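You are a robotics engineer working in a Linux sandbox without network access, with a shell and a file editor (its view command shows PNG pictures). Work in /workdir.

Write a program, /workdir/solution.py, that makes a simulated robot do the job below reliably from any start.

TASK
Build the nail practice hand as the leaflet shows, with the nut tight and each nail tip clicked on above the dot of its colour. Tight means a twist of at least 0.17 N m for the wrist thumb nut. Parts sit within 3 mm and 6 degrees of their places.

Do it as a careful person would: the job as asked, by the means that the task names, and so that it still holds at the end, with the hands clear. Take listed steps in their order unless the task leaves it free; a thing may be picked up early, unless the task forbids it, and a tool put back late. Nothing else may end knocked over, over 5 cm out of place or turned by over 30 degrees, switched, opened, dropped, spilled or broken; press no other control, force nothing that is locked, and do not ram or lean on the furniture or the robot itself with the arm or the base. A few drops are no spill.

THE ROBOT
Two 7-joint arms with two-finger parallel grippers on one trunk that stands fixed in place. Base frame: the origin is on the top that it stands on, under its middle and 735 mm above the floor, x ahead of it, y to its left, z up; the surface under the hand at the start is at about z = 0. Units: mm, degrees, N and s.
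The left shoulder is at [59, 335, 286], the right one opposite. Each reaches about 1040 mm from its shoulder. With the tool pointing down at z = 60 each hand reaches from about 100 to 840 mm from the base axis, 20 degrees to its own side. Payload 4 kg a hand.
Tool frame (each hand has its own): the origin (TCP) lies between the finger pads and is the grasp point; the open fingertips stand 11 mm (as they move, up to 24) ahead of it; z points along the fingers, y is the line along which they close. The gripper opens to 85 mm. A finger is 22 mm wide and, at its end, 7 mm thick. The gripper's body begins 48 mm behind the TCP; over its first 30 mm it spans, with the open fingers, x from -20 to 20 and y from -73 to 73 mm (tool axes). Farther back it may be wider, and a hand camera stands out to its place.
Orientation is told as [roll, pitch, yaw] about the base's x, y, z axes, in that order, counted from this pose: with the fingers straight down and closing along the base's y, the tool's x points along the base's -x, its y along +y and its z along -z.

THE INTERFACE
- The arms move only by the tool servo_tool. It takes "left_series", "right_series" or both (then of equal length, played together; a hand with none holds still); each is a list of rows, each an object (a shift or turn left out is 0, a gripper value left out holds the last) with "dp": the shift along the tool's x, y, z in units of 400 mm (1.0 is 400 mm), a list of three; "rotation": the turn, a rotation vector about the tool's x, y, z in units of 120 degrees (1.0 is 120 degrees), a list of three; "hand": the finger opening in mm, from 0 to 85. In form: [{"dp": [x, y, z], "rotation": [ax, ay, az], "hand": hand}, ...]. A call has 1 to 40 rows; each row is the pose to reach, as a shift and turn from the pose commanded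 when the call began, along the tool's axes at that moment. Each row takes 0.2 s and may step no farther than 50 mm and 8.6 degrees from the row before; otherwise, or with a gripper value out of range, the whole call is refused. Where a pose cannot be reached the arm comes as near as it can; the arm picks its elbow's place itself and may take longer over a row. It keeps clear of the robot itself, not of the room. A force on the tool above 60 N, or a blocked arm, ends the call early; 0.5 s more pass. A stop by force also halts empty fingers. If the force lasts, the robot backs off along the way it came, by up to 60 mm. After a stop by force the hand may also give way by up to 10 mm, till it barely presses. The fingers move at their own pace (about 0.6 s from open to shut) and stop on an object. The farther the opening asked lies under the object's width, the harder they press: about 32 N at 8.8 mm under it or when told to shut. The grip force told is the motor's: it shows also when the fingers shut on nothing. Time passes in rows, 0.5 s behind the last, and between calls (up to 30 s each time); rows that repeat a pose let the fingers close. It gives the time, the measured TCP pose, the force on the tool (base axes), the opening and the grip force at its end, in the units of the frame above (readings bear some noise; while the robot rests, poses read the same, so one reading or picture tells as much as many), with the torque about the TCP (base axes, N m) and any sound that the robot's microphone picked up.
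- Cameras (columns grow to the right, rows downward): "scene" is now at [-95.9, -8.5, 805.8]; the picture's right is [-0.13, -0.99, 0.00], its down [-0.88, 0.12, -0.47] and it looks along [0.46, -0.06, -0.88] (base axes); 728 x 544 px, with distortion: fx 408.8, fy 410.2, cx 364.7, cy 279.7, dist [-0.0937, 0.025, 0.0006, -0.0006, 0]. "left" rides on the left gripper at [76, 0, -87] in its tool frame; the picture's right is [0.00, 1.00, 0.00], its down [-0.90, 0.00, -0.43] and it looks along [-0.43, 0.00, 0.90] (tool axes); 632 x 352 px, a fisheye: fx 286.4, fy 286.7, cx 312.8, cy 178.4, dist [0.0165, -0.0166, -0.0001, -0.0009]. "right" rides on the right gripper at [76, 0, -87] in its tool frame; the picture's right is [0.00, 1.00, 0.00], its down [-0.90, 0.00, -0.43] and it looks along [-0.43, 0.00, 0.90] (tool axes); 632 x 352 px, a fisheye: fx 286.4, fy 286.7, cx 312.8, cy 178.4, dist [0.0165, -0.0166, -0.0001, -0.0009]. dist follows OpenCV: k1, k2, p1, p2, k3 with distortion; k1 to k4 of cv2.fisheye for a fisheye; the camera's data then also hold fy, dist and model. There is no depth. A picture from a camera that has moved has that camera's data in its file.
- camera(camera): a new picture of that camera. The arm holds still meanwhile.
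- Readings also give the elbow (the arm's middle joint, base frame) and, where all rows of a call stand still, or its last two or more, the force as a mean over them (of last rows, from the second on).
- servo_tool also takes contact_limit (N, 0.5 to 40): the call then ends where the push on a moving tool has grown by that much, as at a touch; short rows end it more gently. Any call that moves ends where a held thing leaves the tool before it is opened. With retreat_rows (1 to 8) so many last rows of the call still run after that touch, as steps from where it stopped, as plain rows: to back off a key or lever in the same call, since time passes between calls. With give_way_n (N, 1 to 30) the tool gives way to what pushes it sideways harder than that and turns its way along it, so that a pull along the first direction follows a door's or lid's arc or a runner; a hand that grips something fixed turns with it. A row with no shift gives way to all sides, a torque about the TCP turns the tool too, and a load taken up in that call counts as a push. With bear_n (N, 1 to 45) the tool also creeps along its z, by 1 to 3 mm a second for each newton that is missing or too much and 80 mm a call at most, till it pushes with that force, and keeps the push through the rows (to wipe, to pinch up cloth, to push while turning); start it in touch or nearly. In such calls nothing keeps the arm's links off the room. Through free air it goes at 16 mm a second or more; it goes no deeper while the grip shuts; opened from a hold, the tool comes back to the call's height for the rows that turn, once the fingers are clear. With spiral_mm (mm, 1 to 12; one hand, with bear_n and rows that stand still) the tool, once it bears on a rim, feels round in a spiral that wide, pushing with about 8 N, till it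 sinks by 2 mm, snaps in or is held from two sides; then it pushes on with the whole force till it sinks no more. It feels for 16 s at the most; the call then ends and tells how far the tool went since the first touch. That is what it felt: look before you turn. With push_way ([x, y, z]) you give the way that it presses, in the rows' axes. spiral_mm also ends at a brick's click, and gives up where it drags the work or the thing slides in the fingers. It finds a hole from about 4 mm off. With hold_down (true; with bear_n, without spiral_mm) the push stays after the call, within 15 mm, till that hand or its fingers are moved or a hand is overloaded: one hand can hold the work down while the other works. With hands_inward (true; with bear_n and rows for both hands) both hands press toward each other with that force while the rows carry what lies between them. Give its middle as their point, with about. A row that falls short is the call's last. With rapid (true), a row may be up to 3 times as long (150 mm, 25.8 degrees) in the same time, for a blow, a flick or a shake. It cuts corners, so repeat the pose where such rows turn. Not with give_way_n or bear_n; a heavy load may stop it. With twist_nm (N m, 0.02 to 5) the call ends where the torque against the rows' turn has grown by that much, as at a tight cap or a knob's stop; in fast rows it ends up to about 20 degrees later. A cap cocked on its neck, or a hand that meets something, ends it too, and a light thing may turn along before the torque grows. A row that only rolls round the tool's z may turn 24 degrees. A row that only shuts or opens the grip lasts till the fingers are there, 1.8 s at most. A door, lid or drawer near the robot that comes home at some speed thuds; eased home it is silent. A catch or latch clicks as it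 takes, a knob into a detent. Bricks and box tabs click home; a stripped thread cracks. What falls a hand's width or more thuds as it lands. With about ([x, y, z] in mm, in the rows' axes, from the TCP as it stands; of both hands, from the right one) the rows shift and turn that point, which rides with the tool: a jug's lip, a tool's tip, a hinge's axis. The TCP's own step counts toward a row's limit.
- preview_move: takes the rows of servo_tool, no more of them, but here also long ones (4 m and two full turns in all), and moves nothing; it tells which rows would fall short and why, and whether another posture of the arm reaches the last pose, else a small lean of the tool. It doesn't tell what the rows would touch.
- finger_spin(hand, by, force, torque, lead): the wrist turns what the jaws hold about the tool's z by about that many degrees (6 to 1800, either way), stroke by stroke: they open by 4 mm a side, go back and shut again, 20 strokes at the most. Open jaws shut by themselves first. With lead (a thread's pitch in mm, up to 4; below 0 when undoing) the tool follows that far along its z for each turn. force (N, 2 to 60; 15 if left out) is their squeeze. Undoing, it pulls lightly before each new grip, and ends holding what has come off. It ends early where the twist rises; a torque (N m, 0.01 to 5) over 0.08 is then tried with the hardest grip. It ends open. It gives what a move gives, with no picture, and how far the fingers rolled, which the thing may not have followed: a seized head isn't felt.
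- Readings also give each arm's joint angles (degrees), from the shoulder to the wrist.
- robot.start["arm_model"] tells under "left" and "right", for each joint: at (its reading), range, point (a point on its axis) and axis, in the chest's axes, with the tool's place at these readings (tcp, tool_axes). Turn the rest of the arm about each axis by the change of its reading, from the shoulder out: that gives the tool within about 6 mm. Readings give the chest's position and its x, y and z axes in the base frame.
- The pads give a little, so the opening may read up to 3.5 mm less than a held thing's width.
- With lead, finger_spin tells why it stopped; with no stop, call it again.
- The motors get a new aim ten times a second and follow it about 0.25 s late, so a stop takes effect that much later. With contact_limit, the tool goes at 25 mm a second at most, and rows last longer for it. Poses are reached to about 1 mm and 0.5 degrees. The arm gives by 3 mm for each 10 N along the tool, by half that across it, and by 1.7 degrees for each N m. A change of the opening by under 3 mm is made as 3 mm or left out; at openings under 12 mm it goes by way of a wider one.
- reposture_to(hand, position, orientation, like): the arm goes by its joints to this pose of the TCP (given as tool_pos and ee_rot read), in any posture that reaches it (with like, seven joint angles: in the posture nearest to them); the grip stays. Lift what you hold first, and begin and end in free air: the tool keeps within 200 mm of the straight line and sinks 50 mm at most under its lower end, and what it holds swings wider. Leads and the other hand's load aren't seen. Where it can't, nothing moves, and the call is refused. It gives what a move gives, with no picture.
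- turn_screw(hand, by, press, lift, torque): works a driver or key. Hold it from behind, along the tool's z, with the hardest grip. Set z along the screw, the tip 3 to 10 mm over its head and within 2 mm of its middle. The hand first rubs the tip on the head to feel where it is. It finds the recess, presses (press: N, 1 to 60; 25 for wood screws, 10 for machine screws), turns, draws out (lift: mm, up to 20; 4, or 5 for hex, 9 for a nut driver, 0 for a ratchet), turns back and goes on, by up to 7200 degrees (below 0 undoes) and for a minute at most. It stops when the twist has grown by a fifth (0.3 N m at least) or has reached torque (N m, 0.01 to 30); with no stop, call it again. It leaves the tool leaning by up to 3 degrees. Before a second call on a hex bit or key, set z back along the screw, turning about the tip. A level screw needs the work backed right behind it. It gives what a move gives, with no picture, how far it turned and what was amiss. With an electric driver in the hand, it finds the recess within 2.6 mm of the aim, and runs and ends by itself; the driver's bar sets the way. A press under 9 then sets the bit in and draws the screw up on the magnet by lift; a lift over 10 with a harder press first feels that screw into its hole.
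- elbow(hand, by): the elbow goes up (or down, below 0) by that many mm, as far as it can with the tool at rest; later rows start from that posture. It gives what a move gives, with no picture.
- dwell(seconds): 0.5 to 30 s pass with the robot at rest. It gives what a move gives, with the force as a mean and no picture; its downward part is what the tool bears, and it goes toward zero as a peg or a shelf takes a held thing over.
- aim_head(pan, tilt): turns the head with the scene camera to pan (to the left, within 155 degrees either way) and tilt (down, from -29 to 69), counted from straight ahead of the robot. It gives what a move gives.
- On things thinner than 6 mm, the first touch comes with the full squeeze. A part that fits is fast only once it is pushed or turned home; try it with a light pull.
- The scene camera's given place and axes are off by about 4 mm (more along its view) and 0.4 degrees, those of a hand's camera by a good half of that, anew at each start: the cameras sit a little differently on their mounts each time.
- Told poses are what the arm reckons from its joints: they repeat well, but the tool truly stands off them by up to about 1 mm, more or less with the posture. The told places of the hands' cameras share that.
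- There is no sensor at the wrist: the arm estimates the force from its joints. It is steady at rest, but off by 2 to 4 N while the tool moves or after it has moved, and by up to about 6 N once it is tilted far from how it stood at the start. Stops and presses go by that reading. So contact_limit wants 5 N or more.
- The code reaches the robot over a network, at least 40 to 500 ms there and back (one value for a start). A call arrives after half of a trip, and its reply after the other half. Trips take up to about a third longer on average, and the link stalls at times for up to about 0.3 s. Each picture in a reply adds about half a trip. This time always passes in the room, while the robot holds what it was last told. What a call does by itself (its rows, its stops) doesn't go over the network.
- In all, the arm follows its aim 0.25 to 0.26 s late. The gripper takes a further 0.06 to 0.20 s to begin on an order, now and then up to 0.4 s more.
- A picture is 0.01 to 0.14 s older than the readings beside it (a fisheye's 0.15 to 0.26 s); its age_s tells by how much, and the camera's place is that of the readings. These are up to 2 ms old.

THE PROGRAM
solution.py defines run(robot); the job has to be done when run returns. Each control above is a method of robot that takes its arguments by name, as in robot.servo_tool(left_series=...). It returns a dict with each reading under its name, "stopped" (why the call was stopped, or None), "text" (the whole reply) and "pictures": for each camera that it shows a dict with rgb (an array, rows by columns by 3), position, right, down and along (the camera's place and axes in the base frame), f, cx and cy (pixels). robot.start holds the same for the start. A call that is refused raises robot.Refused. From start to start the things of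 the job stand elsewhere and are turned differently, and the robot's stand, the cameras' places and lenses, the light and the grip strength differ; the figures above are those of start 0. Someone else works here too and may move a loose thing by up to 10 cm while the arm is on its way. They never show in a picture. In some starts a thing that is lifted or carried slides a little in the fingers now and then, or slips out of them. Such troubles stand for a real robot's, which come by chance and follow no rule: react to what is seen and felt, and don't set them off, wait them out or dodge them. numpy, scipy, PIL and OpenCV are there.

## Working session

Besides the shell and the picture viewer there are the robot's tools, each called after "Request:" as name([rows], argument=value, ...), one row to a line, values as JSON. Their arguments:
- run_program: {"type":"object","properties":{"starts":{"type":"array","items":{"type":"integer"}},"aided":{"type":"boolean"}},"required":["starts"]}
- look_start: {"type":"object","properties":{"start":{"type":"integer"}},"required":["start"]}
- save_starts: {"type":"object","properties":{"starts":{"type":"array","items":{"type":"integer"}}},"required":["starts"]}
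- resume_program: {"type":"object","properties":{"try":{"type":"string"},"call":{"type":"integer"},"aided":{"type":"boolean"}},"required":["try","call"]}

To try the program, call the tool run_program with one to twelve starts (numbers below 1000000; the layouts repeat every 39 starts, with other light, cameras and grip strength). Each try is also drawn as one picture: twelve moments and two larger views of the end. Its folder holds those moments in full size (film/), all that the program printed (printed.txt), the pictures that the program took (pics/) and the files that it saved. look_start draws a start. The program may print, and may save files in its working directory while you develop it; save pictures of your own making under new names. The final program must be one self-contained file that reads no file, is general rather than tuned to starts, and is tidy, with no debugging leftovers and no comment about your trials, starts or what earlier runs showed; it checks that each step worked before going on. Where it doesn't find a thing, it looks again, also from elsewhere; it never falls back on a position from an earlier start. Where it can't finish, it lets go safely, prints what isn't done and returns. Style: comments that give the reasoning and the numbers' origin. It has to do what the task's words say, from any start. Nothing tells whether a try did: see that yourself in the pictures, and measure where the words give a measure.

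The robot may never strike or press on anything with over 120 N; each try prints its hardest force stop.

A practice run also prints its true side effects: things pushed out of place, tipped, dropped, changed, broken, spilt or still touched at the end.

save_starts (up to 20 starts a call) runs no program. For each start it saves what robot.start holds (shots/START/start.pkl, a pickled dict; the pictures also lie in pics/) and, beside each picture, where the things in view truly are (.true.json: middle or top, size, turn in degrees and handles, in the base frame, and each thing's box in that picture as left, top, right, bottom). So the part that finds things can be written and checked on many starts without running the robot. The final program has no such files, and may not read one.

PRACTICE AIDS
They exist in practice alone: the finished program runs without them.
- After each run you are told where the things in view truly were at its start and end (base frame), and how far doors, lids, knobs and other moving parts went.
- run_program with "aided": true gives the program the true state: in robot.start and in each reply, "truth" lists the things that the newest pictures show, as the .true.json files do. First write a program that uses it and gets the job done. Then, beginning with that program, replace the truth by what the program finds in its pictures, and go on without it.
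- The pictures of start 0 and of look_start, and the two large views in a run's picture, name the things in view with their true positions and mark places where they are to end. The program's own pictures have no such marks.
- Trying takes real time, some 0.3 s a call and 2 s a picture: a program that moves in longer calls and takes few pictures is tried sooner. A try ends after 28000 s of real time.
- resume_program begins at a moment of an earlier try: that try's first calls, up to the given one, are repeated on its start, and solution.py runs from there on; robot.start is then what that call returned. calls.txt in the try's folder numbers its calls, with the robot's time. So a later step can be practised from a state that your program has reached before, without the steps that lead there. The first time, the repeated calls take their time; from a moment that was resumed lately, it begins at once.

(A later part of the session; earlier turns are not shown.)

```bash
cd /workdir
for s in 10 8 3; do echo "#### $s"; awk '/^== back/,/^== red tip/' runs/017_start$s/printed.txt | sed -e 's/; the commanded pose now.*//' -e 's/array//g' -e 's/the force on the tool changed by as much as was asked/contact/' | cut -c1-420; done
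```

```text
#### 10
== back 172
SLIDE back left (np.float64(-88.0), np.float64(0.0))
located back [361.4 567.6   3.5] yaw -88.0 tilt 0.0 0.88 0.93 0.43 T[361, 568] z4 yaw -88 tilt 0
  [181] servo_tool stopped in row 5 (left hand): contact
  pressed 0.7 [-1.4 -1.8  7.5]
  slid [-14.4 -83.6   0.    0.    0.   -0. ] [-0.8  3.5  8.6]
located back [346.4 483.6   4. ] yaw -88.3 tilt 0.0 0.95 0.86 0.32 T[347, 485] z4 yaw -88 tilt 0
 holds [('right', ([77., 20.])), ('left', ([ 77., -10.]))]
  rest [277.4 203.   -1.1] yaw -90.7 tilt 0.0 0.91 0.50 T[277, 203] z0 yaw -91 tilt 0
located back [346.7 485.2   3.5] yaw -87.8 tilt 0.0 0.87 0.95 0.44 T[347, 485] z4 yaw -88 tilt 0
  clamp [346.7 485.2  17.5] yaw -87.8 tilt 0.0 7.0 (([-0.2,  0.4,  0.4, -0. , -0.1,  0.2]), ([-0.3, -0.6,  1.5])) (([ 0.4, -0.4,  0.1,  0.1,  0.1,  0. ]), ([ 0.8, -0.1,  2. ]))
  clamp [346.7 485.2   3.5] yaw -87.8 tilt 0.0 7.0 (([-0.2, -0.4,  0.2, -0. , -0.1,  0.2]), ([-0.3, -0.4,  2.3])) (([ 0.5, -0.3,  0.7,  0.1,  0.1, -0.1]), ([-0.4, -0.4,  2.1]))
  clamp [346.7 485.2   3.5] yaw -87.8 tilt 0.0 0.0 (([-0.1,  0.1, -0.3, -0. , -0.1,  0.2]), ([-0.3, -1.4,  1.9])) (([ 0.6,  0.4,  0.8, -0.2, -0.1, -0. ]), ([0.3, 1.4, 0.3]))
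  squeeze 1.4
  clamp [346.7 485.2   3.5] yaw -87.8 tilt 0.0 -2.8 (([-0. , -2.3, -0.5, -0.4, -0. ,  0.2]), ([-1.5, -6.3,  3.2])) (([ 1.4,  2.7,  0.8,  0.2, -0.4,  0.1]), ([ 1.2,  6.2, -1. ]))
  squeeze 6.4
  clamp [346.7 485.2   3.5] yaw -87.8 tilt 0.0 -4.8 (([-0.4, -3.9, -0.6, -0.7,  0.1,  0.2]), ([ -2. , -10.3,   5.1])) (([ 1.8,  4.8,  0.6,  0.5, -0.5,  0.1]), ([ 1.9,  8.2, -0.4]))
  squeeze 9.4
  clamp [346.7 485.2   3.5] yaw -87.8 tilt 0.0 -6.4 (([-0.8, -4.7, -0.6, -0.9,  0.1,  0.1]), ([ -2.8, -12.5,   5.2])) (([ 2.5,  6.6,  1. ,  0.8, -0.6,  0.2]), ([ 2.1, 11.5, -0.6]))
  squeeze 12.2
  clamp [346.7 485.2   3.5] yaw -87.8 tilt 0.0 -7.6 (([-1.2, -5.8, -0.6, -0.9,  0.1,  0.2]), ([ -3.3, -14. ,   5.5])) (([ 2.5,  7.8,  1. ,  0.9, -0.6,  0.2]), ([ 2.8, 12.3, -0.8]))
  clamped [ 0.6  1.5 -0.  -0.   0.   0.7] 0.86 0.89
  clamp [346.7 485.2  70. ] yaw -87.8 tilt 0.0 -7.6 (([-1.3, -5.9, -5.5, -1.3,  0.4,  0.2]), ([ -4.1, -12. ,  -0.3])) (([ 2.3,  7.3,  1.7,  0.9, -0.6,  0.2]), ([ 3.8, 12.8, -1.3]))
  back [ 0.3  0.7  3.   2.1 -0.3  0.1] 0.71 0.84 squeeze 13 [347.4 487.1  67.5] yaw -87.1 tilt 1.6 T[347, 486] z65 yaw -87 tilt 4
  clamp [324.  214.1  70. ] yaw -90.7 tilt 0.0 -7.6 (([-2.1, -8.3, -3.6, -1.7,  0.4,  0.2]), ([ -3. , -13.7,  -0.2])) (([ 2.1,  4.8,  0.8,  0.8, -0.3,  0.3]), ([ 3.5, 15.4, -1.6]))
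  back [ 0.1  0.   2.   1.7  0.5 -0. ] 0.63 0.86 squeeze 15 [324.1 212.6  68. ] yaw -90.1 tilt 1.2 T[324, 212] z67 yaw -90 tilt 2
  clamp [324.  215.6  67.9] yaw -91.4 tilt 1.2 -7.6 (([-1.4, -8.2, -3.9, -1.6,  0.7,  0.2]), ([ -4. , -14.8,   0. ])) (([ 2.6,  5.1,  1.1,  0.6, -0.4,  0.1]), ([ 4. , 13.2, -0.9]))
  back [-0.1  0.6  2.4  1.8 -0.1  0. ] 0.67 0.86 squeeze 15 [324.4 214.9  65.9] yaw -90.6 tilt 0.4 T[324, 214] z64 yaw -91 tilt 2
  clamp [323.6 214.9  57. ] yaw -91.4 tilt 1.2 -7.6 (([-1.5, -8.3, -3.4, -1.6,  0.7,  0.1]), ([ -4. , -14.4,   0.8])) (([ 2.5,  4.9,  0.6,  0.5, -0.5,  0.4]), ([ 3.7, 13.2,  0.1]))
  back [-0.1  0.1  1.9  1.8 -0.1 -0.1] 0.73 0.86 squeeze 14 [324.2 213.4  55. ] yaw -90.9 tilt 0.1 T[324, 213] z54 yaw -91 tilt 1
  clamp [323.5 215.6  44.1] yaw -91.2 tilt 1.1 -7.6 (([-1.9, -8.4, -3.3, -1.6,  0.6, -0.1]), ([ -4.2, -13.8,   1.2])) (([ 3. ,  4.8,  0.4,  0.5, -0.5,  0.2]), ([ 3.2, 12. , -0.4]))
  back [ 0.2  0.2  2.1  1.4 -0.1 -0.3] 0.63 0.87 squeeze 13 [324.2 214.   42.3] yaw -91.2 tilt 0.3 T[324, 214] z42 yaw -91 tilt 1
  clamp [323.5 215.6  44.1] yaw -91.2 tilt 1.1 7.0 (([ 1. ,  0.3,  0.8, -0.3,  0.3, -0. ]), ([-0.7, -0.5,  0.7])) (([-0.3, -0.5,  0.6, -0.1, -0.1, -0.1]), ([-0.7, -2.4, -1.3]))
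  clamp [323.5 215.6 104.1] yaw -91.2 tilt 1.1 7.0 (([ 1. ,  0.2,  0.8, -0.2,  0.1, -0.1]), ([-0.1, -0.9,  0.3])) (([-0.2, -0.2,  0.8, -0.1, -0.1, -0.1]), ([ 0.6, -0.5, -1.1]))
  left T[324, 214] z38 yaw -92 tilt 0 [324.  214.1  36.9] yaw -90.7 tilt 0.0
== nut 225
STAGE nut
located nut [149.3 362.1  -0.2] yaw 113.9 tilt 0.0 0.94 1.00 0.35 T[150, 364] z0 yaw 120 tilt 0
  at grip [ 0.2 -0.2  0.5  0.  -0.3 -0.1] [-0.1 -1.   1.2]
  gripped 24.8 34.3 [-0.7 -1.6  0.   0.  -0.   0.3] 0.76
  in hand [ 0.3 -0.   0.2] [-0.   0.2  0. ] 0.94 0.70 0.26 [318.7 443.2  44.3] yaw 122.0 tilt 0.2 T[320, 446] z45 yaw 128 tilt 0
  in hand [ 0.2 -0.   0.3] [-0.1  0.1  0.1] 0.94 0.70 0.26 [318.8 443.3  44.4] yaw 122.1 tilt 0.2 T[320, 446] z45 yaw 128 tilt 0
 holds [('left', ([-148.,    0.]))]
located nut [320.5 445.6   4.2] yaw 128.2 tilt 0.0 0.88 1.00 0.46 T[320, 446] z4 yaw 127 tilt 0
  at grip [ 0.1 -0.2 -0.7  0.1 -0.1 -0. ] [-0.3 -0.7  0.8]
  gripped 24.5 34.9 [ 0.2 -0.2  0.  -0.   0.  -0.5] 0.92
  rest [279.5 202.8  -1.6] yaw -90.6 tilt 0.0 0.65 0.43 T[277, 203] z0 yaw -91 tilt 0
  in hand [0.3 0.9 0. ] [-0.1  0.1 -0. ] 0.73 0.80 0.42 [356.8 217.2  70.3] yaw -90.8 tilt 0.3 T[357, 218] z70 yaw -91 tilt 0
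  in hand [ 0.8  1.  -0.3] [-0.1 -0.7 -0.1] 0.75 0.80 0.43 [356.4 217.2  70. ] yaw -90.9 tilt 0.8 T[357, 218] z70 yaw -91 tilt 0
 nut in tool [-0.2  1.  26. ]
  [263] servo_tool stopped in row 3 (left hand): contact
 nut down 1.4179052142414719 [-0.6  0.1  0.6]
T[360, 219] z61 yaw -91 tilt 1 265
  [265] finger_spin fingers rolled: 430.0 / strokes: 3 / stopped: the grip shut on nothing
[361.8 218.7  87.6] [-0.2 -0.9 -0.6] T[367, 206] z45 yaw -69 tilt 90 T[277, 203] z0 yaw -91 tilt 0
  [267] finger_spin fingers rolled: 180.0 / strokes: 2 / stopped: the grip shut on nothing
[357.6 217.   85.3] [-0.3  0.3  0. ] T[323, 221] z45 yaw 100 tilt 91 T[277, 203] z0 yaw -91 tilt 0
  [269] finger_spin fingers rolled: 16.0 / strokes: 2 / stopped: it turns too hard, or the strokes slip, at about 0.07 N m
[355.9 216.9  86.3] [ 0.3  0.  -1.8] T[324, 221] z45 yaw 100 tilt 91 T[277, 203] z0 yaw -91 tilt 0
  [271] finger_spin fingers rolled: 0.0 / strokes: 0 / stopped: the jaws are shut, and hold nothing
[355.9 216.9  86.3] [ 0.4  0.  -1.9] T[324, 221] z45 yaw 100 tilt 91 T[277, 203] z0 yaw -91 tilt 0
  left nut [-1.4 -1.5 -0.2  0.  -0.   0. ] 0.12 1.00 T[322, 225] z46 yaw 98 tilt 92 wanted [359.3 217.8  50. ] yaw -90.6 tilt 0.0
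== red tip 276
#### 8
== back 167
SLIDE back left (np.float64(-89.0), np.float64(0.0))
located back [441.7 564.5   3.7] yaw -89.6 tilt 0.0 0.87 0.93 0.39 T[441, 565] z4 yaw -89 tilt 0
  [176] servo_tool stopped in row 4 (left hand): contact
  pressed 1.0 [-1.2 -1.9  3.9]
  slid [-42.7 -97.5   0.    0.    0.    0.6] [1.2 0.5 7.1]
located back [399.6 468.4   3.7] yaw -88.9 tilt 0.0 0.95 0.84 0.32 T[399, 469] z4 yaw -89 tilt 0
 holds [('right', ([76., 20.])), ('left', ([ 77., -10.]))]
  rest [312.5 226.6  -0.6] yaw -89.1 tilt 0.0 0.88 0.48 T[313, 226] z0 yaw -89 tilt 0
located back [398.7 469.1   3.5] yaw -88.9 tilt 0.0 0.87 1.00 0.42 T[399, 469] z4 yaw -89 tilt 0
  clamp [398.7 469.1  17.5] yaw -88.9 tilt 0.0 7.0 (([-0.5, -0. ,  0.1,  0.1, -0.2,  0.1]), ([-1.4, -0.5,  2.3])) (([-0.6, -0.2,  0.1,  0.1,  0.2, -0.1]), ([-0.2,  0.7,  0.3]))
  clamp [398.7 469.1   3.5] yaw -88.9 tilt 0.0 7.0 (([-0.6,  0.4, -0.2,  0.1, -0.2,  0.1]), ([-0.4, -0.4,  2.7])) (([-0.1,  0.3, -0. ,  0.1,  0.2,  0. ]), ([0.1, 0.3, 0.5]))
  clamp [398.7 469.1   3.5] yaw -88.9 tilt 0.0 0.0 (([-0.6, -0.3,  0.3,  0.1, -0.2,  0.1]), ([-0.7, -2.1,  2.5])) (([0.1, 0.2, 0.1, 0.1, 0.2, 0. ]), ([0.4, 2.2, 1.1]))
  squeeze 1.8
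  clamp [398.7 469.1   3.5] yaw -88.9 tilt 0.0 -2.7 (([-0.9, -1.9,  0.2, -0.2, -0.1,  0.1]), ([-2.4, -5.7,  3.7])) (([1.3, 3. , 0.1, 0.4, 0.1, 0. ]), ([ 0.8,  5.6, -0.1]))
  squeeze 5.5
  clamp [398.7 469.1   3.5] yaw -88.9 tilt 0.0 -4.9 (([-1.4, -3.4,  0.2, -0.5, -0.1,  0.1]), ([-3.5, -9.8,  5.1])) (([ 2. ,  5.6,  0.7,  0.8, -0.1,  0. ]), ([ 2.4,  9.4, -0.1]))
  squeeze 9.6
  clamp [398.7 469.1   3.5] yaw -88.9 tilt 0.0 -6.4 (([-1.6, -4.5,  0.3, -0.6, -0. ,  0.1]), ([ -4.7, -11.7,   5.6])) (([ 2.6,  7.4,  0.5,  1. , -0.2,  0.2]), ([ 2.8, 12.5, -0.3]))
  squeeze 12.3
  clamp [398.7 469.1   3.5] yaw -88.9 tilt 0.0 -7.6 (([-1.8, -5.5,  0.4, -0.7, -0. ,  0.1]), ([ -4.6, -14.2,   6.2])) (([ 2.9,  8.8,  0.7,  1.2, -0.3,  0.2]), ([ 3.4, 14.2, -0.4]))
  clamped [-0.1  1.9 -0.  -0.   0.  -0.1] 0.88 0.85
  clamp [398.7 469.1  70. ] yaw -88.9 tilt 0.0 -7.6 (([-2.3, -6.4, -5.8, -1.1,  0.2, -0. ]), ([ -5.2, -12.2,   0.9])) (([ 2.5,  7.7,  0.9,  1. , -0.2,  0.2]), ([ 2.7, 12. ,  0.5]))
  back [ 0.4  0.9  3.3  2.5 -0.3 -0. ] 0.77 0.81 squeeze 12 [398.5 470.7  66.6] yaw -89.1 tilt 2.1 T[399, 470] z63 yaw -89 tilt 4
  clamp [358.8 239.1  70. ] yaw -89.1 tilt 0.0 -7.6 (([-3.2, -7.8, -4.4, -1.2,  0.4,  0. ]), ([ -5.1, -13.4,   1.6])) (([ 1.1,  6. ,  0.3,  0.5, -0.1,  0.1]), ([ 3.1, 12.5,  0.4]))
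  back [-0.   0.5  2.4  2.  -0.7  0. ] 0.60 0.81 squeeze 13 [357.2 238.8  66.9] yaw -89.2 tilt 1.5 T[358, 238] z65 yaw -89 tilt 3
  clamp [360.4 239.5  69.1] yaw -89.0 tilt 1.5 -7.6 (([-2.7, -8.4, -4. , -1.2,  0.3, -0.3]), ([ -5.1, -14.1,   2.2])) (([ 1.8,  5.5,  0.4,  0.7, -0.2,  0.3]), ([ 2.7, 13. , -0.6]))
  back [-0.1  0.6  2.8  1.9 -0.5  0.2] 0.62 0.81 squeeze 14 [359.6 238.6  66.6] yaw -89.3 tilt 0.1 T[360, 238] z66 yaw -89 tilt 2
  clamp [359.6 240.   57.5] yaw -88.8 tilt 1.4 -7.6 (([-2.9, -8. , -4.6, -1.2,  0.3, -0.2]), ([ -6.6, -12.9,   1.7])) (([ 2.1,  6. ,  0.7,  0.5, -0.3,  0.1]), ([ 3.2, 11.2, -0.2]))
  back [ 0.4  0.5  3.   2.1 -0.7 -0.2] 0.69 0.81 squeeze 13 [359.1 239.4  54.6] yaw -89.3 tilt 0.3 T[359, 239] z53 yaw -89 tilt 2
  clamp [359.4 239.6  44.9] yaw -88.5 tilt 1.7 -7.6 (([-2.7, -8.3, -4.1, -1.2,  0.3, -0. ]), ([ -5.7, -11.9,   2.4])) (([ 1.7,  5.6,  1. ,  0.7, -0.3,  0.1]), ([ 2.6, 11.6, -0.9]))
  back [-0.1 -0.3  1.6  0.2 -0.6 -0.4] 0.50 0.82 squeeze 12 [358.2 238.1  41.1] yaw -89.2 tilt 1.9 T[359, 238] z41 yaw -89 tilt 2
  clamp [359.4 239.6  44.9] yaw -88.5 tilt 1.7 7.0 (([-1. , -0.3, -0.4,  0. , -0.1,  0.1]), ([-0.9, -0.4,  2.2])) (([-0.7,  0.7,  0.2, -0. ,  0.1, -0.1]), ([-0.2, -0.1, -0.2]))
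  clamp [359.4 239.6 104.9] yaw -88.5 tilt 1.7 7.0 (([-0.9, -0.1,  0. ,  0. , -0.1,  0.1]), ([-1.5, -0.9,  1.4])) (([-0.1,  0.2, -0.2, -0. ,  0.1, -0.1]), ([ 0. ,  0.1, -0.2]))
  left T[359, 238] z38 yaw -90 tilt 0 [358.8 239.1  37.4] yaw -89.1 tilt 0.0
== nut 218
 holds [('left', ([27.,  0.]))]
located nut [240.7 563.6  -0. ] yaw -63.7 tilt 0.0 0.92 1.00 0.41 T[240, 564] z0 yaw -63 tilt 0
  at grip [ 0.1 -0.1  0.3  0.   0.1 -0.2] [-0.6  0.1  0. ]
  gripped 24.4 33.5 [ 0.6 -0.4 -0.   0.   0.   0. ] 0.88
  rest [312.7 225.5  -0.6] yaw -89.1 tilt 0.0 0.74 0.45 T[313, 226] z0 yaw -89 tilt 0
  in hand [ 0.  -0.1 -0. ] [ 0.  -0.1  0. ] 0.89 0.69 0.39 [391.6 243.8  69.7] yaw -89.1 tilt 0.3 T[391, 245] z69 yaw -89 tilt 0
  in hand [ 0.3 -0.2 -0.4] [ 0.  -0.4 -0.1] 0.89 0.69 0.39 [391.3 243.8  69.3] yaw -89.2 tilt 0.5 T[391, 245] z69 yaw -89 tilt 0
 nut in tool [ 0.5  0.5 26.9]
  [238] servo_tool stopped in row 4 (left hand): contact
 nut down -5.394825276967694 [-0.2 -0.4  0.1]
T[392, 244] z56 yaw -89 tilt 0 240
  [240] finger_spin fingers rolled: 970.0 / strokes: 6
[392.2 243.4  81. ] [-1.6 -0.4  0.8] T[392, 244] z53 yaw 21 tilt 0 T[312, 226] z0 yaw -89 tilt 0
  [242] finger_spin fingers rolled: 890.0 / strokes: 6
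[392.2 243.2  80. ] [ 0.6 -1.  -0.3] T[392, 243] z51 yaw -150 tilt 0 T[312, 226] z0 yaw -89 tilt 0
  [244] finger_spin fingers rolled: 295.0 / strokes: 4 / stopped: the twist at the wrist rose to the torque asked for
[391.7 242.7  80.1] [ 0.5  0.6 -0.7] T[392, 243] z50 yaw -91 tilt 0 T[312, 226] z0 yaw -89 tilt 0
  left nut [-0.  -0.2 -0.4  0.  -0.  -0.5] 0.86 1.00 T[392, 243] z50 yaw -91 tilt 0 wanted [392.  242.7  50. ] yaw -89.1 tilt 0.0
== red tip 249
#### 3
== back 246
SLIDE back right (np.float64(47.0), np.float64(50.0))
located back [905.8 -81.5   4.2] yaw -178.2 tilt 0.0 0.85 0.56 0.41 T[905, -82] z4 yaw -178 tilt 0
  [256] servo_tool stopped in row 5 (right hand): contact
  pressed 1.1 [-1.8 -0.7  2.2]
  slid [-80.2   8.3   0.    0.    0.  -84.8] [ 1.7 -2.7  0.2]
located back [822.5 -77.2   3.9] yaw 84.6 tilt 0.0 0.08 0.63 0.56 T[842, -85] z4 yaw 123 tilt 0
TROUBLE the back is not where it was
== back 266
SLIDE back right (np.float64(33.0), np.float64(29.999999999999996))
located back [843.  -84.    4.3] yaw 122.8 tilt 0.0 0.85 0.79 0.46 T[842, -85] z4 yaw 123 tilt 0
  [274] servo_tool stopped in row 5 (right hand): contact
  pressed 0.3 [-0.9 -1.4  4.9]
  slid [-57.   -1.    0.    0.    0.  -59.8] [ 2.3 -0.8  3.5]
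located back [785.8 -85.6   3.2] yaw 66.5 tilt 0.0 0.90 0.80 0.38 T[786, -85] z4 yaw 66 tilt 0
SLIDE back right (np.float64(6.537781851606724), np.float64(20.0))
elbow right [ 39.7  71.   61.6  51.  -61.4  62.   11.8]
  -> [ 30.1  63.4  27.4  50.3 -25.2  50.9  -1.9]
located back [786.3 -84.8   4.2] yaw 66.4 tilt 0.0 0.90 0.80 0.41 T[786, -85] z4 yaw 66 tilt 0
  [288] servo_tool stopped in row 5 (right hand): contact
  pressed 0.1 [-0.8 -1.7  3.1]
  slid [-14.6  13.3   0.    0.    0.  -29.9] [ 1.4 -1.4  2.6]
located back [770.6 -71.8   4. ] yaw 44.0 tilt 0.0 0.87 0.79 0.44 T[771, -72] z4 yaw 44 tilt 0
 holds [('right', ([97., -0.])), ('left', ([ 98., -20.]))]
  rest [553.7  59.7  -1.4] yaw 4.3 tilt 0.0 0.96 0.53 T[554, 59] z0 yaw 4 tilt 0
located back [770.6 -71.6   3.3] yaw 43.4 tilt 0.0 0.84 0.86 0.44 T[771, -72] z4 yaw 44 tilt 0
  clamp [770.6 -71.6  17.3] yaw 43.4 tilt 0.0 7.0 (([-0. ,  0.1, -0.1,  0. , -0.1, -0. ]), ([1.4, 1.1, 0.1])) (([ 0.3,  0.3,  0.2,  0.1, -0.1, -0.1]), ([-1.5,  0.2, -1.6]))
  clamp [770.6 -71.6   3.3] yaw 43.4 tilt 0.0 7.0 (([ 0.3, -0.1, -0.2,  0. , -0.1, -0. ]), ([1.4, 0.6, 0.1])) (([ 0.4,  0.3,  0.4,  0.1, -0.1, -0.1]), ([-2.2, -0.7,  0.8]))
  clamp [770.6 -71.6   3.3] yaw 43.4 tilt 0.0 0.0 (([-0.2, -0.7, -0.1,  0. , -0.1, -0. ]), ([ 1.9, -1.1, -0.7])) (([ 0.2,  0.1,  0.1,  0.1, -0.1, -0.1]), ([-1.9,  1.6, -1.6]))
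  squeeze 2.0
  clamp [770.6 -71.6   3.3] yaw 43.4 tilt 0.0 -2.7 (([ 0.9, -2.7,  0.2, -0.3, -0.2, -0.2]), ([ 2.3, -3. , -0.9])) (([ 0.8,  2.7, -0.2, -0. ,  0.2,  0.4]), ([-1.1,  1.6, -1.7]))
  squeeze 2.9
  clamp [770.6 -71.6   3.3] yaw 43.4 tilt 0.0 -5.2 (([ 1.2, -5.5,  0.2, -0.5, -0.3, -0.3]), ([ 3.6, -5.4, -1.1])) (([ 0.4,  4.1, -0.3,  0.1,  0.3,  0.4]), ([-3.2,  4.1,  0.7]))
  squeeze 5.6
  clamp [770.6 -71.6   3.3] yaw 43.4 tilt 0.0 -7.4 (([ 2.2, -7.5,  0.2, -0.6, -0.3, -0.5]), ([ 4.1, -7.4, -1.2])) (([ 0.3,  5.9, -0.3,  0.2,  0.3,  0.4]), ([-4.2,  5.8,  1.2]))
  squeeze 7.6
  clamp [770.6 -71.6   3.3] yaw 43.4 tilt 0.0 -9.2 (([ 3. , -9.6,  0. , -0.8, -0.4, -0.7]), ([ 5.1, -9. , -1.5])) (([ 0.4,  7.4, -0.2,  0.2,  0.4,  0.3]), ([-4.8,  8.5,  2. ]))
  clamped [ 1.2 -0.4 -0.   0.  -0.   1.2] 0.87 0.71
  clamp [770.6 -71.6  70. ] yaw 43.4 tilt 0.0 -9.2 (([ 2.4, -9.6, -0.3, -0.7, -0.3, -0.7]), ([ 5.5, -7.9, -3.4])) (([-0.1,  7.3, -2.6,  0.4,  0.4,  0.4]), ([-4.4, 10. , -1.6]))
  back [ 0.6 -0.4 -1.1 -0.1 -0.7 -0. ] 0.77 0.72 squeeze 10 [771.7 -72.3  68.7] yaw 44.6 tilt 0.6 T[771, -73] z68 yaw 45 tilt 1
  clamp [538.5 105.2  70. ] yaw 4.3 tilt 0.0 -9.2 (([-1.8, -8.3, -4. , -0.7,  0.6, -0.4]), ([ -2.1, -11. ,  -2.4])) (([ 3.1,  8.1, -0.1,  0.6, -0.2,  0.6]), ([ 1.6,  9.5, -2.7]))
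  back [-1.2  0.8  1.7  0.4 -2.5  2. ] 0.68 0.72 squeeze 11 [539.4 106.3  67.5] yaw 7.9 tilt 2.2 T[540, 106] z66 yaw 8 tilt 3
  clamp [537.6 104.2  68.6] yaw 0.8 tilt 2.2 -9.2 (([-2.6, -7.8, -3.9, -1. ,  0.4, -0.3]), ([ -2.9, -10.4,  -2. ])) (([ 3.5,  8. , -0.4,  0.7, -0.4,  0.7]), ([ 1.8, 11.6, -0.4]))
  back [-1.   0.9  1.8  0.3 -2.4  2. ] 0.68 0.72 squeeze 12 [538.4 105.5  65.8] yaw 4.4 tilt 0.4 T[539, 105] z67 yaw 4 tilt 1
  clamp [537.7 103.9  57.7] yaw 0.7 tilt 2.3 -9.2 (([-2.3, -7.9, -4.4, -0.9,  0.2, -0.4]), ([ -3. , -10. ,   0.9])) (([ 3.7,  8.3,  0.2,  0.7, -0.5,  0.6]), ([ 2.9, 11.1,  0.5]))
  back [-1.   1.2  2.2  0.3 -2.3  2.1] 0.65 0.72 squeeze 12 [539.  105.4  55.2] yaw 4.4 tilt 0.2 T[539, 105] z55 yaw 4 tilt 2
  clamp [537.2 103.7  44.5] yaw 0.7 tilt 2.3 -9.2 (([-2.3, -8.1, -3.3, -0.7,  0.1, -0.3]), ([ -3.9, -10.3,   0.1])) (([ 4.2,  8.4, -0.1,  0.5, -0.5,  0.6]), ([ 5.2, 10.2, -1.8]))
  back [-0.8  1.1  1.5  0.7 -2.4  1.5] 0.73 0.72 squeeze 13 [538.8 105.1  42.7] yaw 3.8 tilt 0.6 T[539, 105] z43 yaw 4 tilt 1
  clamp [537.2 103.7  44.5] yaw 0.7 tilt 2.3 7.0 (([-0.5, -0.6, -0.9, -0.1,  0. ,  0.2]), ([ 0.9,  0.8, -1. ])) (([-0.8, -0.5, -0. ,  0.1,  0.2,  0.2]), ([-1.1, -0.1, -1.5]))
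  clamp [537.2 103.7 104.5] yaw 0.7 tilt 2.3 7.0 (([-0.6, -1. , -0.6, -0.1,  0. ,  0.2]), ([ 1.5, -0.6, -2.3])) (([-0.3, -0.7, -0. ,  0.1,  0.2,  0.2]), ([-1.3, -0.9, -1. ]))
  left T[540, 105] z38 yaw 4 tilt 0 [538.5 105.2  36.6] yaw 4.3 tilt 0.0
== nut 330
 holds [('left', ([-7.,  0.]))]
located nut [730.8 164.8   0.2] yaw -104.8 tilt 0.0 0.93 1.00 0.37 T[731, 165] z0 yaw -97 tilt 0
  at grip [-0.3  0.6 -0.3  0.  -0.2  0.2] [-1.1  0.  -1.8]
  gripped 24.8 43.6 [-0.1 -0.2 -0.   0.  -0.   0.8] 0.75
  rest [554.5  57.9  -1.1] yaw 4.0 tilt 0.0 0.90 0.44 T[554, 59] z0 yaw 4 tilt 0
  in hand [ 0.5 -0.5  0.1] [ 0.1  0.2 -0. ] 0.83 0.69 0.43 [531.3 136.8  69.9] yaw 4.5 tilt 0.3 T[531, 137] z70 yaw 3 tilt 0
  in hand [ 1.  -0.5 -0.1] [ 0.2 -1.2 -0.1] 0.85 0.71 0.44 [531.3 136.4  69.7] yaw 4.5 tilt 1.2 T[531, 137] z70 yaw 3 tilt 0
 nut in tool [-0.3  0.3 26.2]
  [350] servo_tool stopped in row 3 (left hand): contact
 nut down -0.09117892833819496 [-2.5 -0.1  1.1]
T[533, 136] z61 yaw 2 tilt 0 352
  [352] finger_spin fingers rolled: 1030.0 / strokes: 6
[532.8 137.3  85.6] [-1.3  0.9  1.4] T[532, 138] z54 yaw 53 tilt 0 T[554, 59] z0 yaw 4 tilt 0
  [354] finger_spin fingers rolled: 910.0 / strokes: 6
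[532.  137.2  82.6] [-2.5 -0.3  1. ] T[532, 137] z51 yaw -137 tilt 0 T[554, 59] z0 yaw 4 tilt 0
  [356] finger_spin fingers rolled: 501.0 / strokes: 5 / stopped: the twist at the wrist rose to the torque asked for
[532.1 137.8  81.8] [-2.1  0.   1.8] T[532, 138] z50 yaw 76 tilt 0 T[554, 59] z0 yaw 4 tilt 0
  left nut [-1.   1.2 -0.3 -0.  -0.  -0.1] 0.83 1.00 T[532, 138] z50 yaw 76 tilt 0 wanted [533.1 136.1  50. ] yaw 4.0 tilt 0.0
== red tip 361
```

```bash
cd /workdir && ls -la . src dev runs | head -120 && wc -l src/*.py
```

```text
.:
total 144
drwxr-xr-x 10 agent agent  4096 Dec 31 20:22 .
drwxr-xr-x 22 root  root   4096 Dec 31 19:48 ..
drwxr-xr-x  2 agent agent  4096 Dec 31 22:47 __pycache__
-rwxr-xr-x  1 agent agent   141 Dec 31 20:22 build.sh
drwxr-xr-x  2 agent agent  4096 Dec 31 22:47 dev
drwxr-xr-x  2 agent agent  4096 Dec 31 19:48 pics
drwxr-xr-x 34 agent agent  4096 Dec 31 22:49 runs
drwxr-xr-x 28 agent agent  4096 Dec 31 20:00 shots
-rw-r--r--  1 agent agent 91299 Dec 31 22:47 solution.py
drwxr-xr-x  2 agent agent  4096 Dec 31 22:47 src
drwxr-xr-x  3 agent agent  4096 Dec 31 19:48 start0
drwxr-xr-x  2 agent agent  4096 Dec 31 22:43 tmp

dev:
total 168
drwxr-xr-x  2 agent agent 4096 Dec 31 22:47 .
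drwxr-xr-x 10 agent agent 4096 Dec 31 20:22 ..
-rw-r--r--  1 agent agent  480 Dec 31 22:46 _a.py
-rw-r--r--  1 agent agent 1576 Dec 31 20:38 avg.py
-rw-r--r--  1 agent agent 1808 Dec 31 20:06 ba.py
-rw-r--r--  1 agent agent 1874 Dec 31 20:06 ba2.py
-rw-r--r--  1 agent agent 2726 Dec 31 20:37 cal.py
-rw-r--r--  1 agent agent 4469 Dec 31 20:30 collect.py
-rw-r--r--  1 agent agent  897 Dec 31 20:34 data.py
-rw-r--r--  1 agent agent 2654 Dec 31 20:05 geo.py
-rw-r--r--  1 agent agent  591 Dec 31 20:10 kin.py
-rw-r--r--  1 agent agent 3185 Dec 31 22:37 lay.py
-rw-r--r--  1 agent agent  554 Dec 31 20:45 leaf.py
-rw-r--r--  1 agent agent 2013 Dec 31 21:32 lib.py
-rw-r--r--  1 agent agent 1541 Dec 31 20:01 lib0.py
-rw-r--r--  1 agent agent 1810 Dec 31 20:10 lib1.py
-rw-r--r--  1 agent agent  696 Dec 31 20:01 m1.py
-rw-r--r--  1 agent agent 1349 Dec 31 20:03 m2.py
-rw-r--r--  1 agent agent 2227 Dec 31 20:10 m3.py
-rw-r--r--  1 agent agent 2785 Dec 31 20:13 m4.py
-rw-r--r--  1 agent agent 1951 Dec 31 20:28 m5.py
-rw-r--r--  1 agent agent 1683 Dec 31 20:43 restv.py
-rw-r--r--  1 agent agent 1694 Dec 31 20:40 sf2.py
-rw-r--r--  1 agent agent 1297 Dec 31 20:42 sf3.py
-rw-r--r--  1 agent agent 1030 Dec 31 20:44 sf4.py
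-rw-r--r--  1 agent agent 1521 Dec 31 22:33 sf5.py
-rw-r--r--  1 agent agent 1754 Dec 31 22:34 sf6.py
-rw-r--r--  1 agent agent 6664 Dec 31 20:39 shapefit.py
-rw-r--r--  1 agent agent 1423 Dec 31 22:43 t_plan.py
-rw-r--r--  1 agent agent 1854 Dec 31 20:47 t_scene.py
-rw-r--r--  1 agent agent  487 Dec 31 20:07 v1.py
-rw-r--r--  1 agent agent 1126 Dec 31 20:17 v2.py
-rw-r--r--  1 agent agent 1581 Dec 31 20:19 v3.py
-rw-r--r--  1 agent agent 1877 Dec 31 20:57 wrap.py
-rw-r--r--  1 agent agent 6122 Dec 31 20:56 x1.py
-rw-r--r--  1 agent agent 2739 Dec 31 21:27 x2.py
-rw-r--r--  1 agent agent 5435 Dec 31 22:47 x3.py
-rw-r--r--  1 agent agent 1388 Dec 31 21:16 xbase.py

runs:
total 136
drwxr-xr-x 34 agent agent 4096 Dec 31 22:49 .
drwxr-xr-x 10 agent agent 4096 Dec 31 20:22 ..
drwxr-xr-x  3 agent agent 4096 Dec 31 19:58 002_start1
drwxr-xr-x  4 agent agent 4096 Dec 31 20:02 004_start1
drwxr-xr-x  4 agent agent 4096 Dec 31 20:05 005_start1
drwxr-xr-x  4 agent agent 4096 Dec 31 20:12 006_start1
drwxr-xr-x  4 agent agent 4096 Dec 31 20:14 007_start0
drwxr-xr-x  4 agent agent 4096 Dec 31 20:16 007_start1
drwxr-xr-x  4 agent agent 4096 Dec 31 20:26 008_start0
drwxr-xr-x  4 agent agent 4096 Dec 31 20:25 008_start1
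drwxr-xr-x  4 agent agent 4096 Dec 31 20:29 009_start1
drwxr-xr-x  4 agent agent 4096 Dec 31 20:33 010_start10
drwxr-xr-x  4 agent agent 4096 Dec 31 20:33 010_start11
drwxr-xr-x  4 agent agent 4096 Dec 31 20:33 010_start12
drwxr-xr-x  4 agent agent 4096 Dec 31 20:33 010_start13
drwxr-xr-x  4 agent agent 4096 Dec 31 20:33 010_start2
drwxr-xr-x  4 agent agent 4096 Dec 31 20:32 010_start3
drwxr-xr-x  4 agent agent 4096 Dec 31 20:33 010_start4
drwxr-xr-x  4 agent agent 4096 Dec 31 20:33 010_start5
drwxr-xr-x  4 agent agent 4096 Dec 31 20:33 010_start6
drwxr-xr-x  4 agent agent 4096 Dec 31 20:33 010_start7
drwxr-xr-x  4 agent agent 4096 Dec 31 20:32 010_start8
drwxr-xr-x  4 agent agent 4096 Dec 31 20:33 010_start9
drwxr-xr-x  4 agent agent 4096 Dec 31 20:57 011_start10
drwxr-xr-x  4 agent agent 4096 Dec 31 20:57 011_start5
drwxr-xr-x  4 agent agent 4096 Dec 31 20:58 012_start5
drwxr-xr-x  4 agent agent 4096 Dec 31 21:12 013_start10
drwxr-xr-x  4 agent agent 4096 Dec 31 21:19 014_start10
drwxr-xr-x  4 agent agent 4096 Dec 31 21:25 015_start10
drwxr-xr-x  4 agent agent 4096 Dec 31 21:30 016_start10
drwxr-xr-x  4 agent agent 4096 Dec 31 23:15 017_start10
drwxr-xr-x  4 agent agent 4096 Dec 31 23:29 017_start3
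drwxr-xr-x  4 agent agent 4096 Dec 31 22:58 017_start6
drwxr-xr-x  4 agent agent 4096 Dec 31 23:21 017_start8

src:
total 112
drwxr-xr-x  2 agent agent  4096 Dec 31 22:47 .
drwxr-xr-x 10 agent agent  4096 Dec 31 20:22 ..
-rw-r--r--  1 agent agent   434 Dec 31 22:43 00_head.py
-rw-r--r--  1 agent agent  3633 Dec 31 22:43 10_geometry.py
-rw-r--r--  1 agent agent 13882 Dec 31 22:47 20_vision.py
-rw-r--r--  1 agent agent  6696 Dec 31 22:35 25_parts.py
-rw-r--r--  1 agent agent 10222 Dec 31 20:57 30_find.py
-rw-r--r--  1 agent agent 14620 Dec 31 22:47 40_arm.py
-rw-r--r--  1 agent agent  9014 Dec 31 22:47 50_cell.py
-rw-r--r--  1 agent agent  5900 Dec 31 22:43 60_grips.py
-rw-r--r--  1 agent agent  6568 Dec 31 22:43 65_plan.py
-rw-r--r--  1 agent agent 13018 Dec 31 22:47 70_skills.py
   18 src/00_head.py
  106 src/10_geometry.py
  271 src/20_vision.py
  118 src/25_parts.py
  180 src/30_find.py
  275 src/40_arm.py
  156 src/50_cell.py
  114 src/60_grips.py
  123 src/65_plan.py
  268 src/70_skills.py
 1629 total
```

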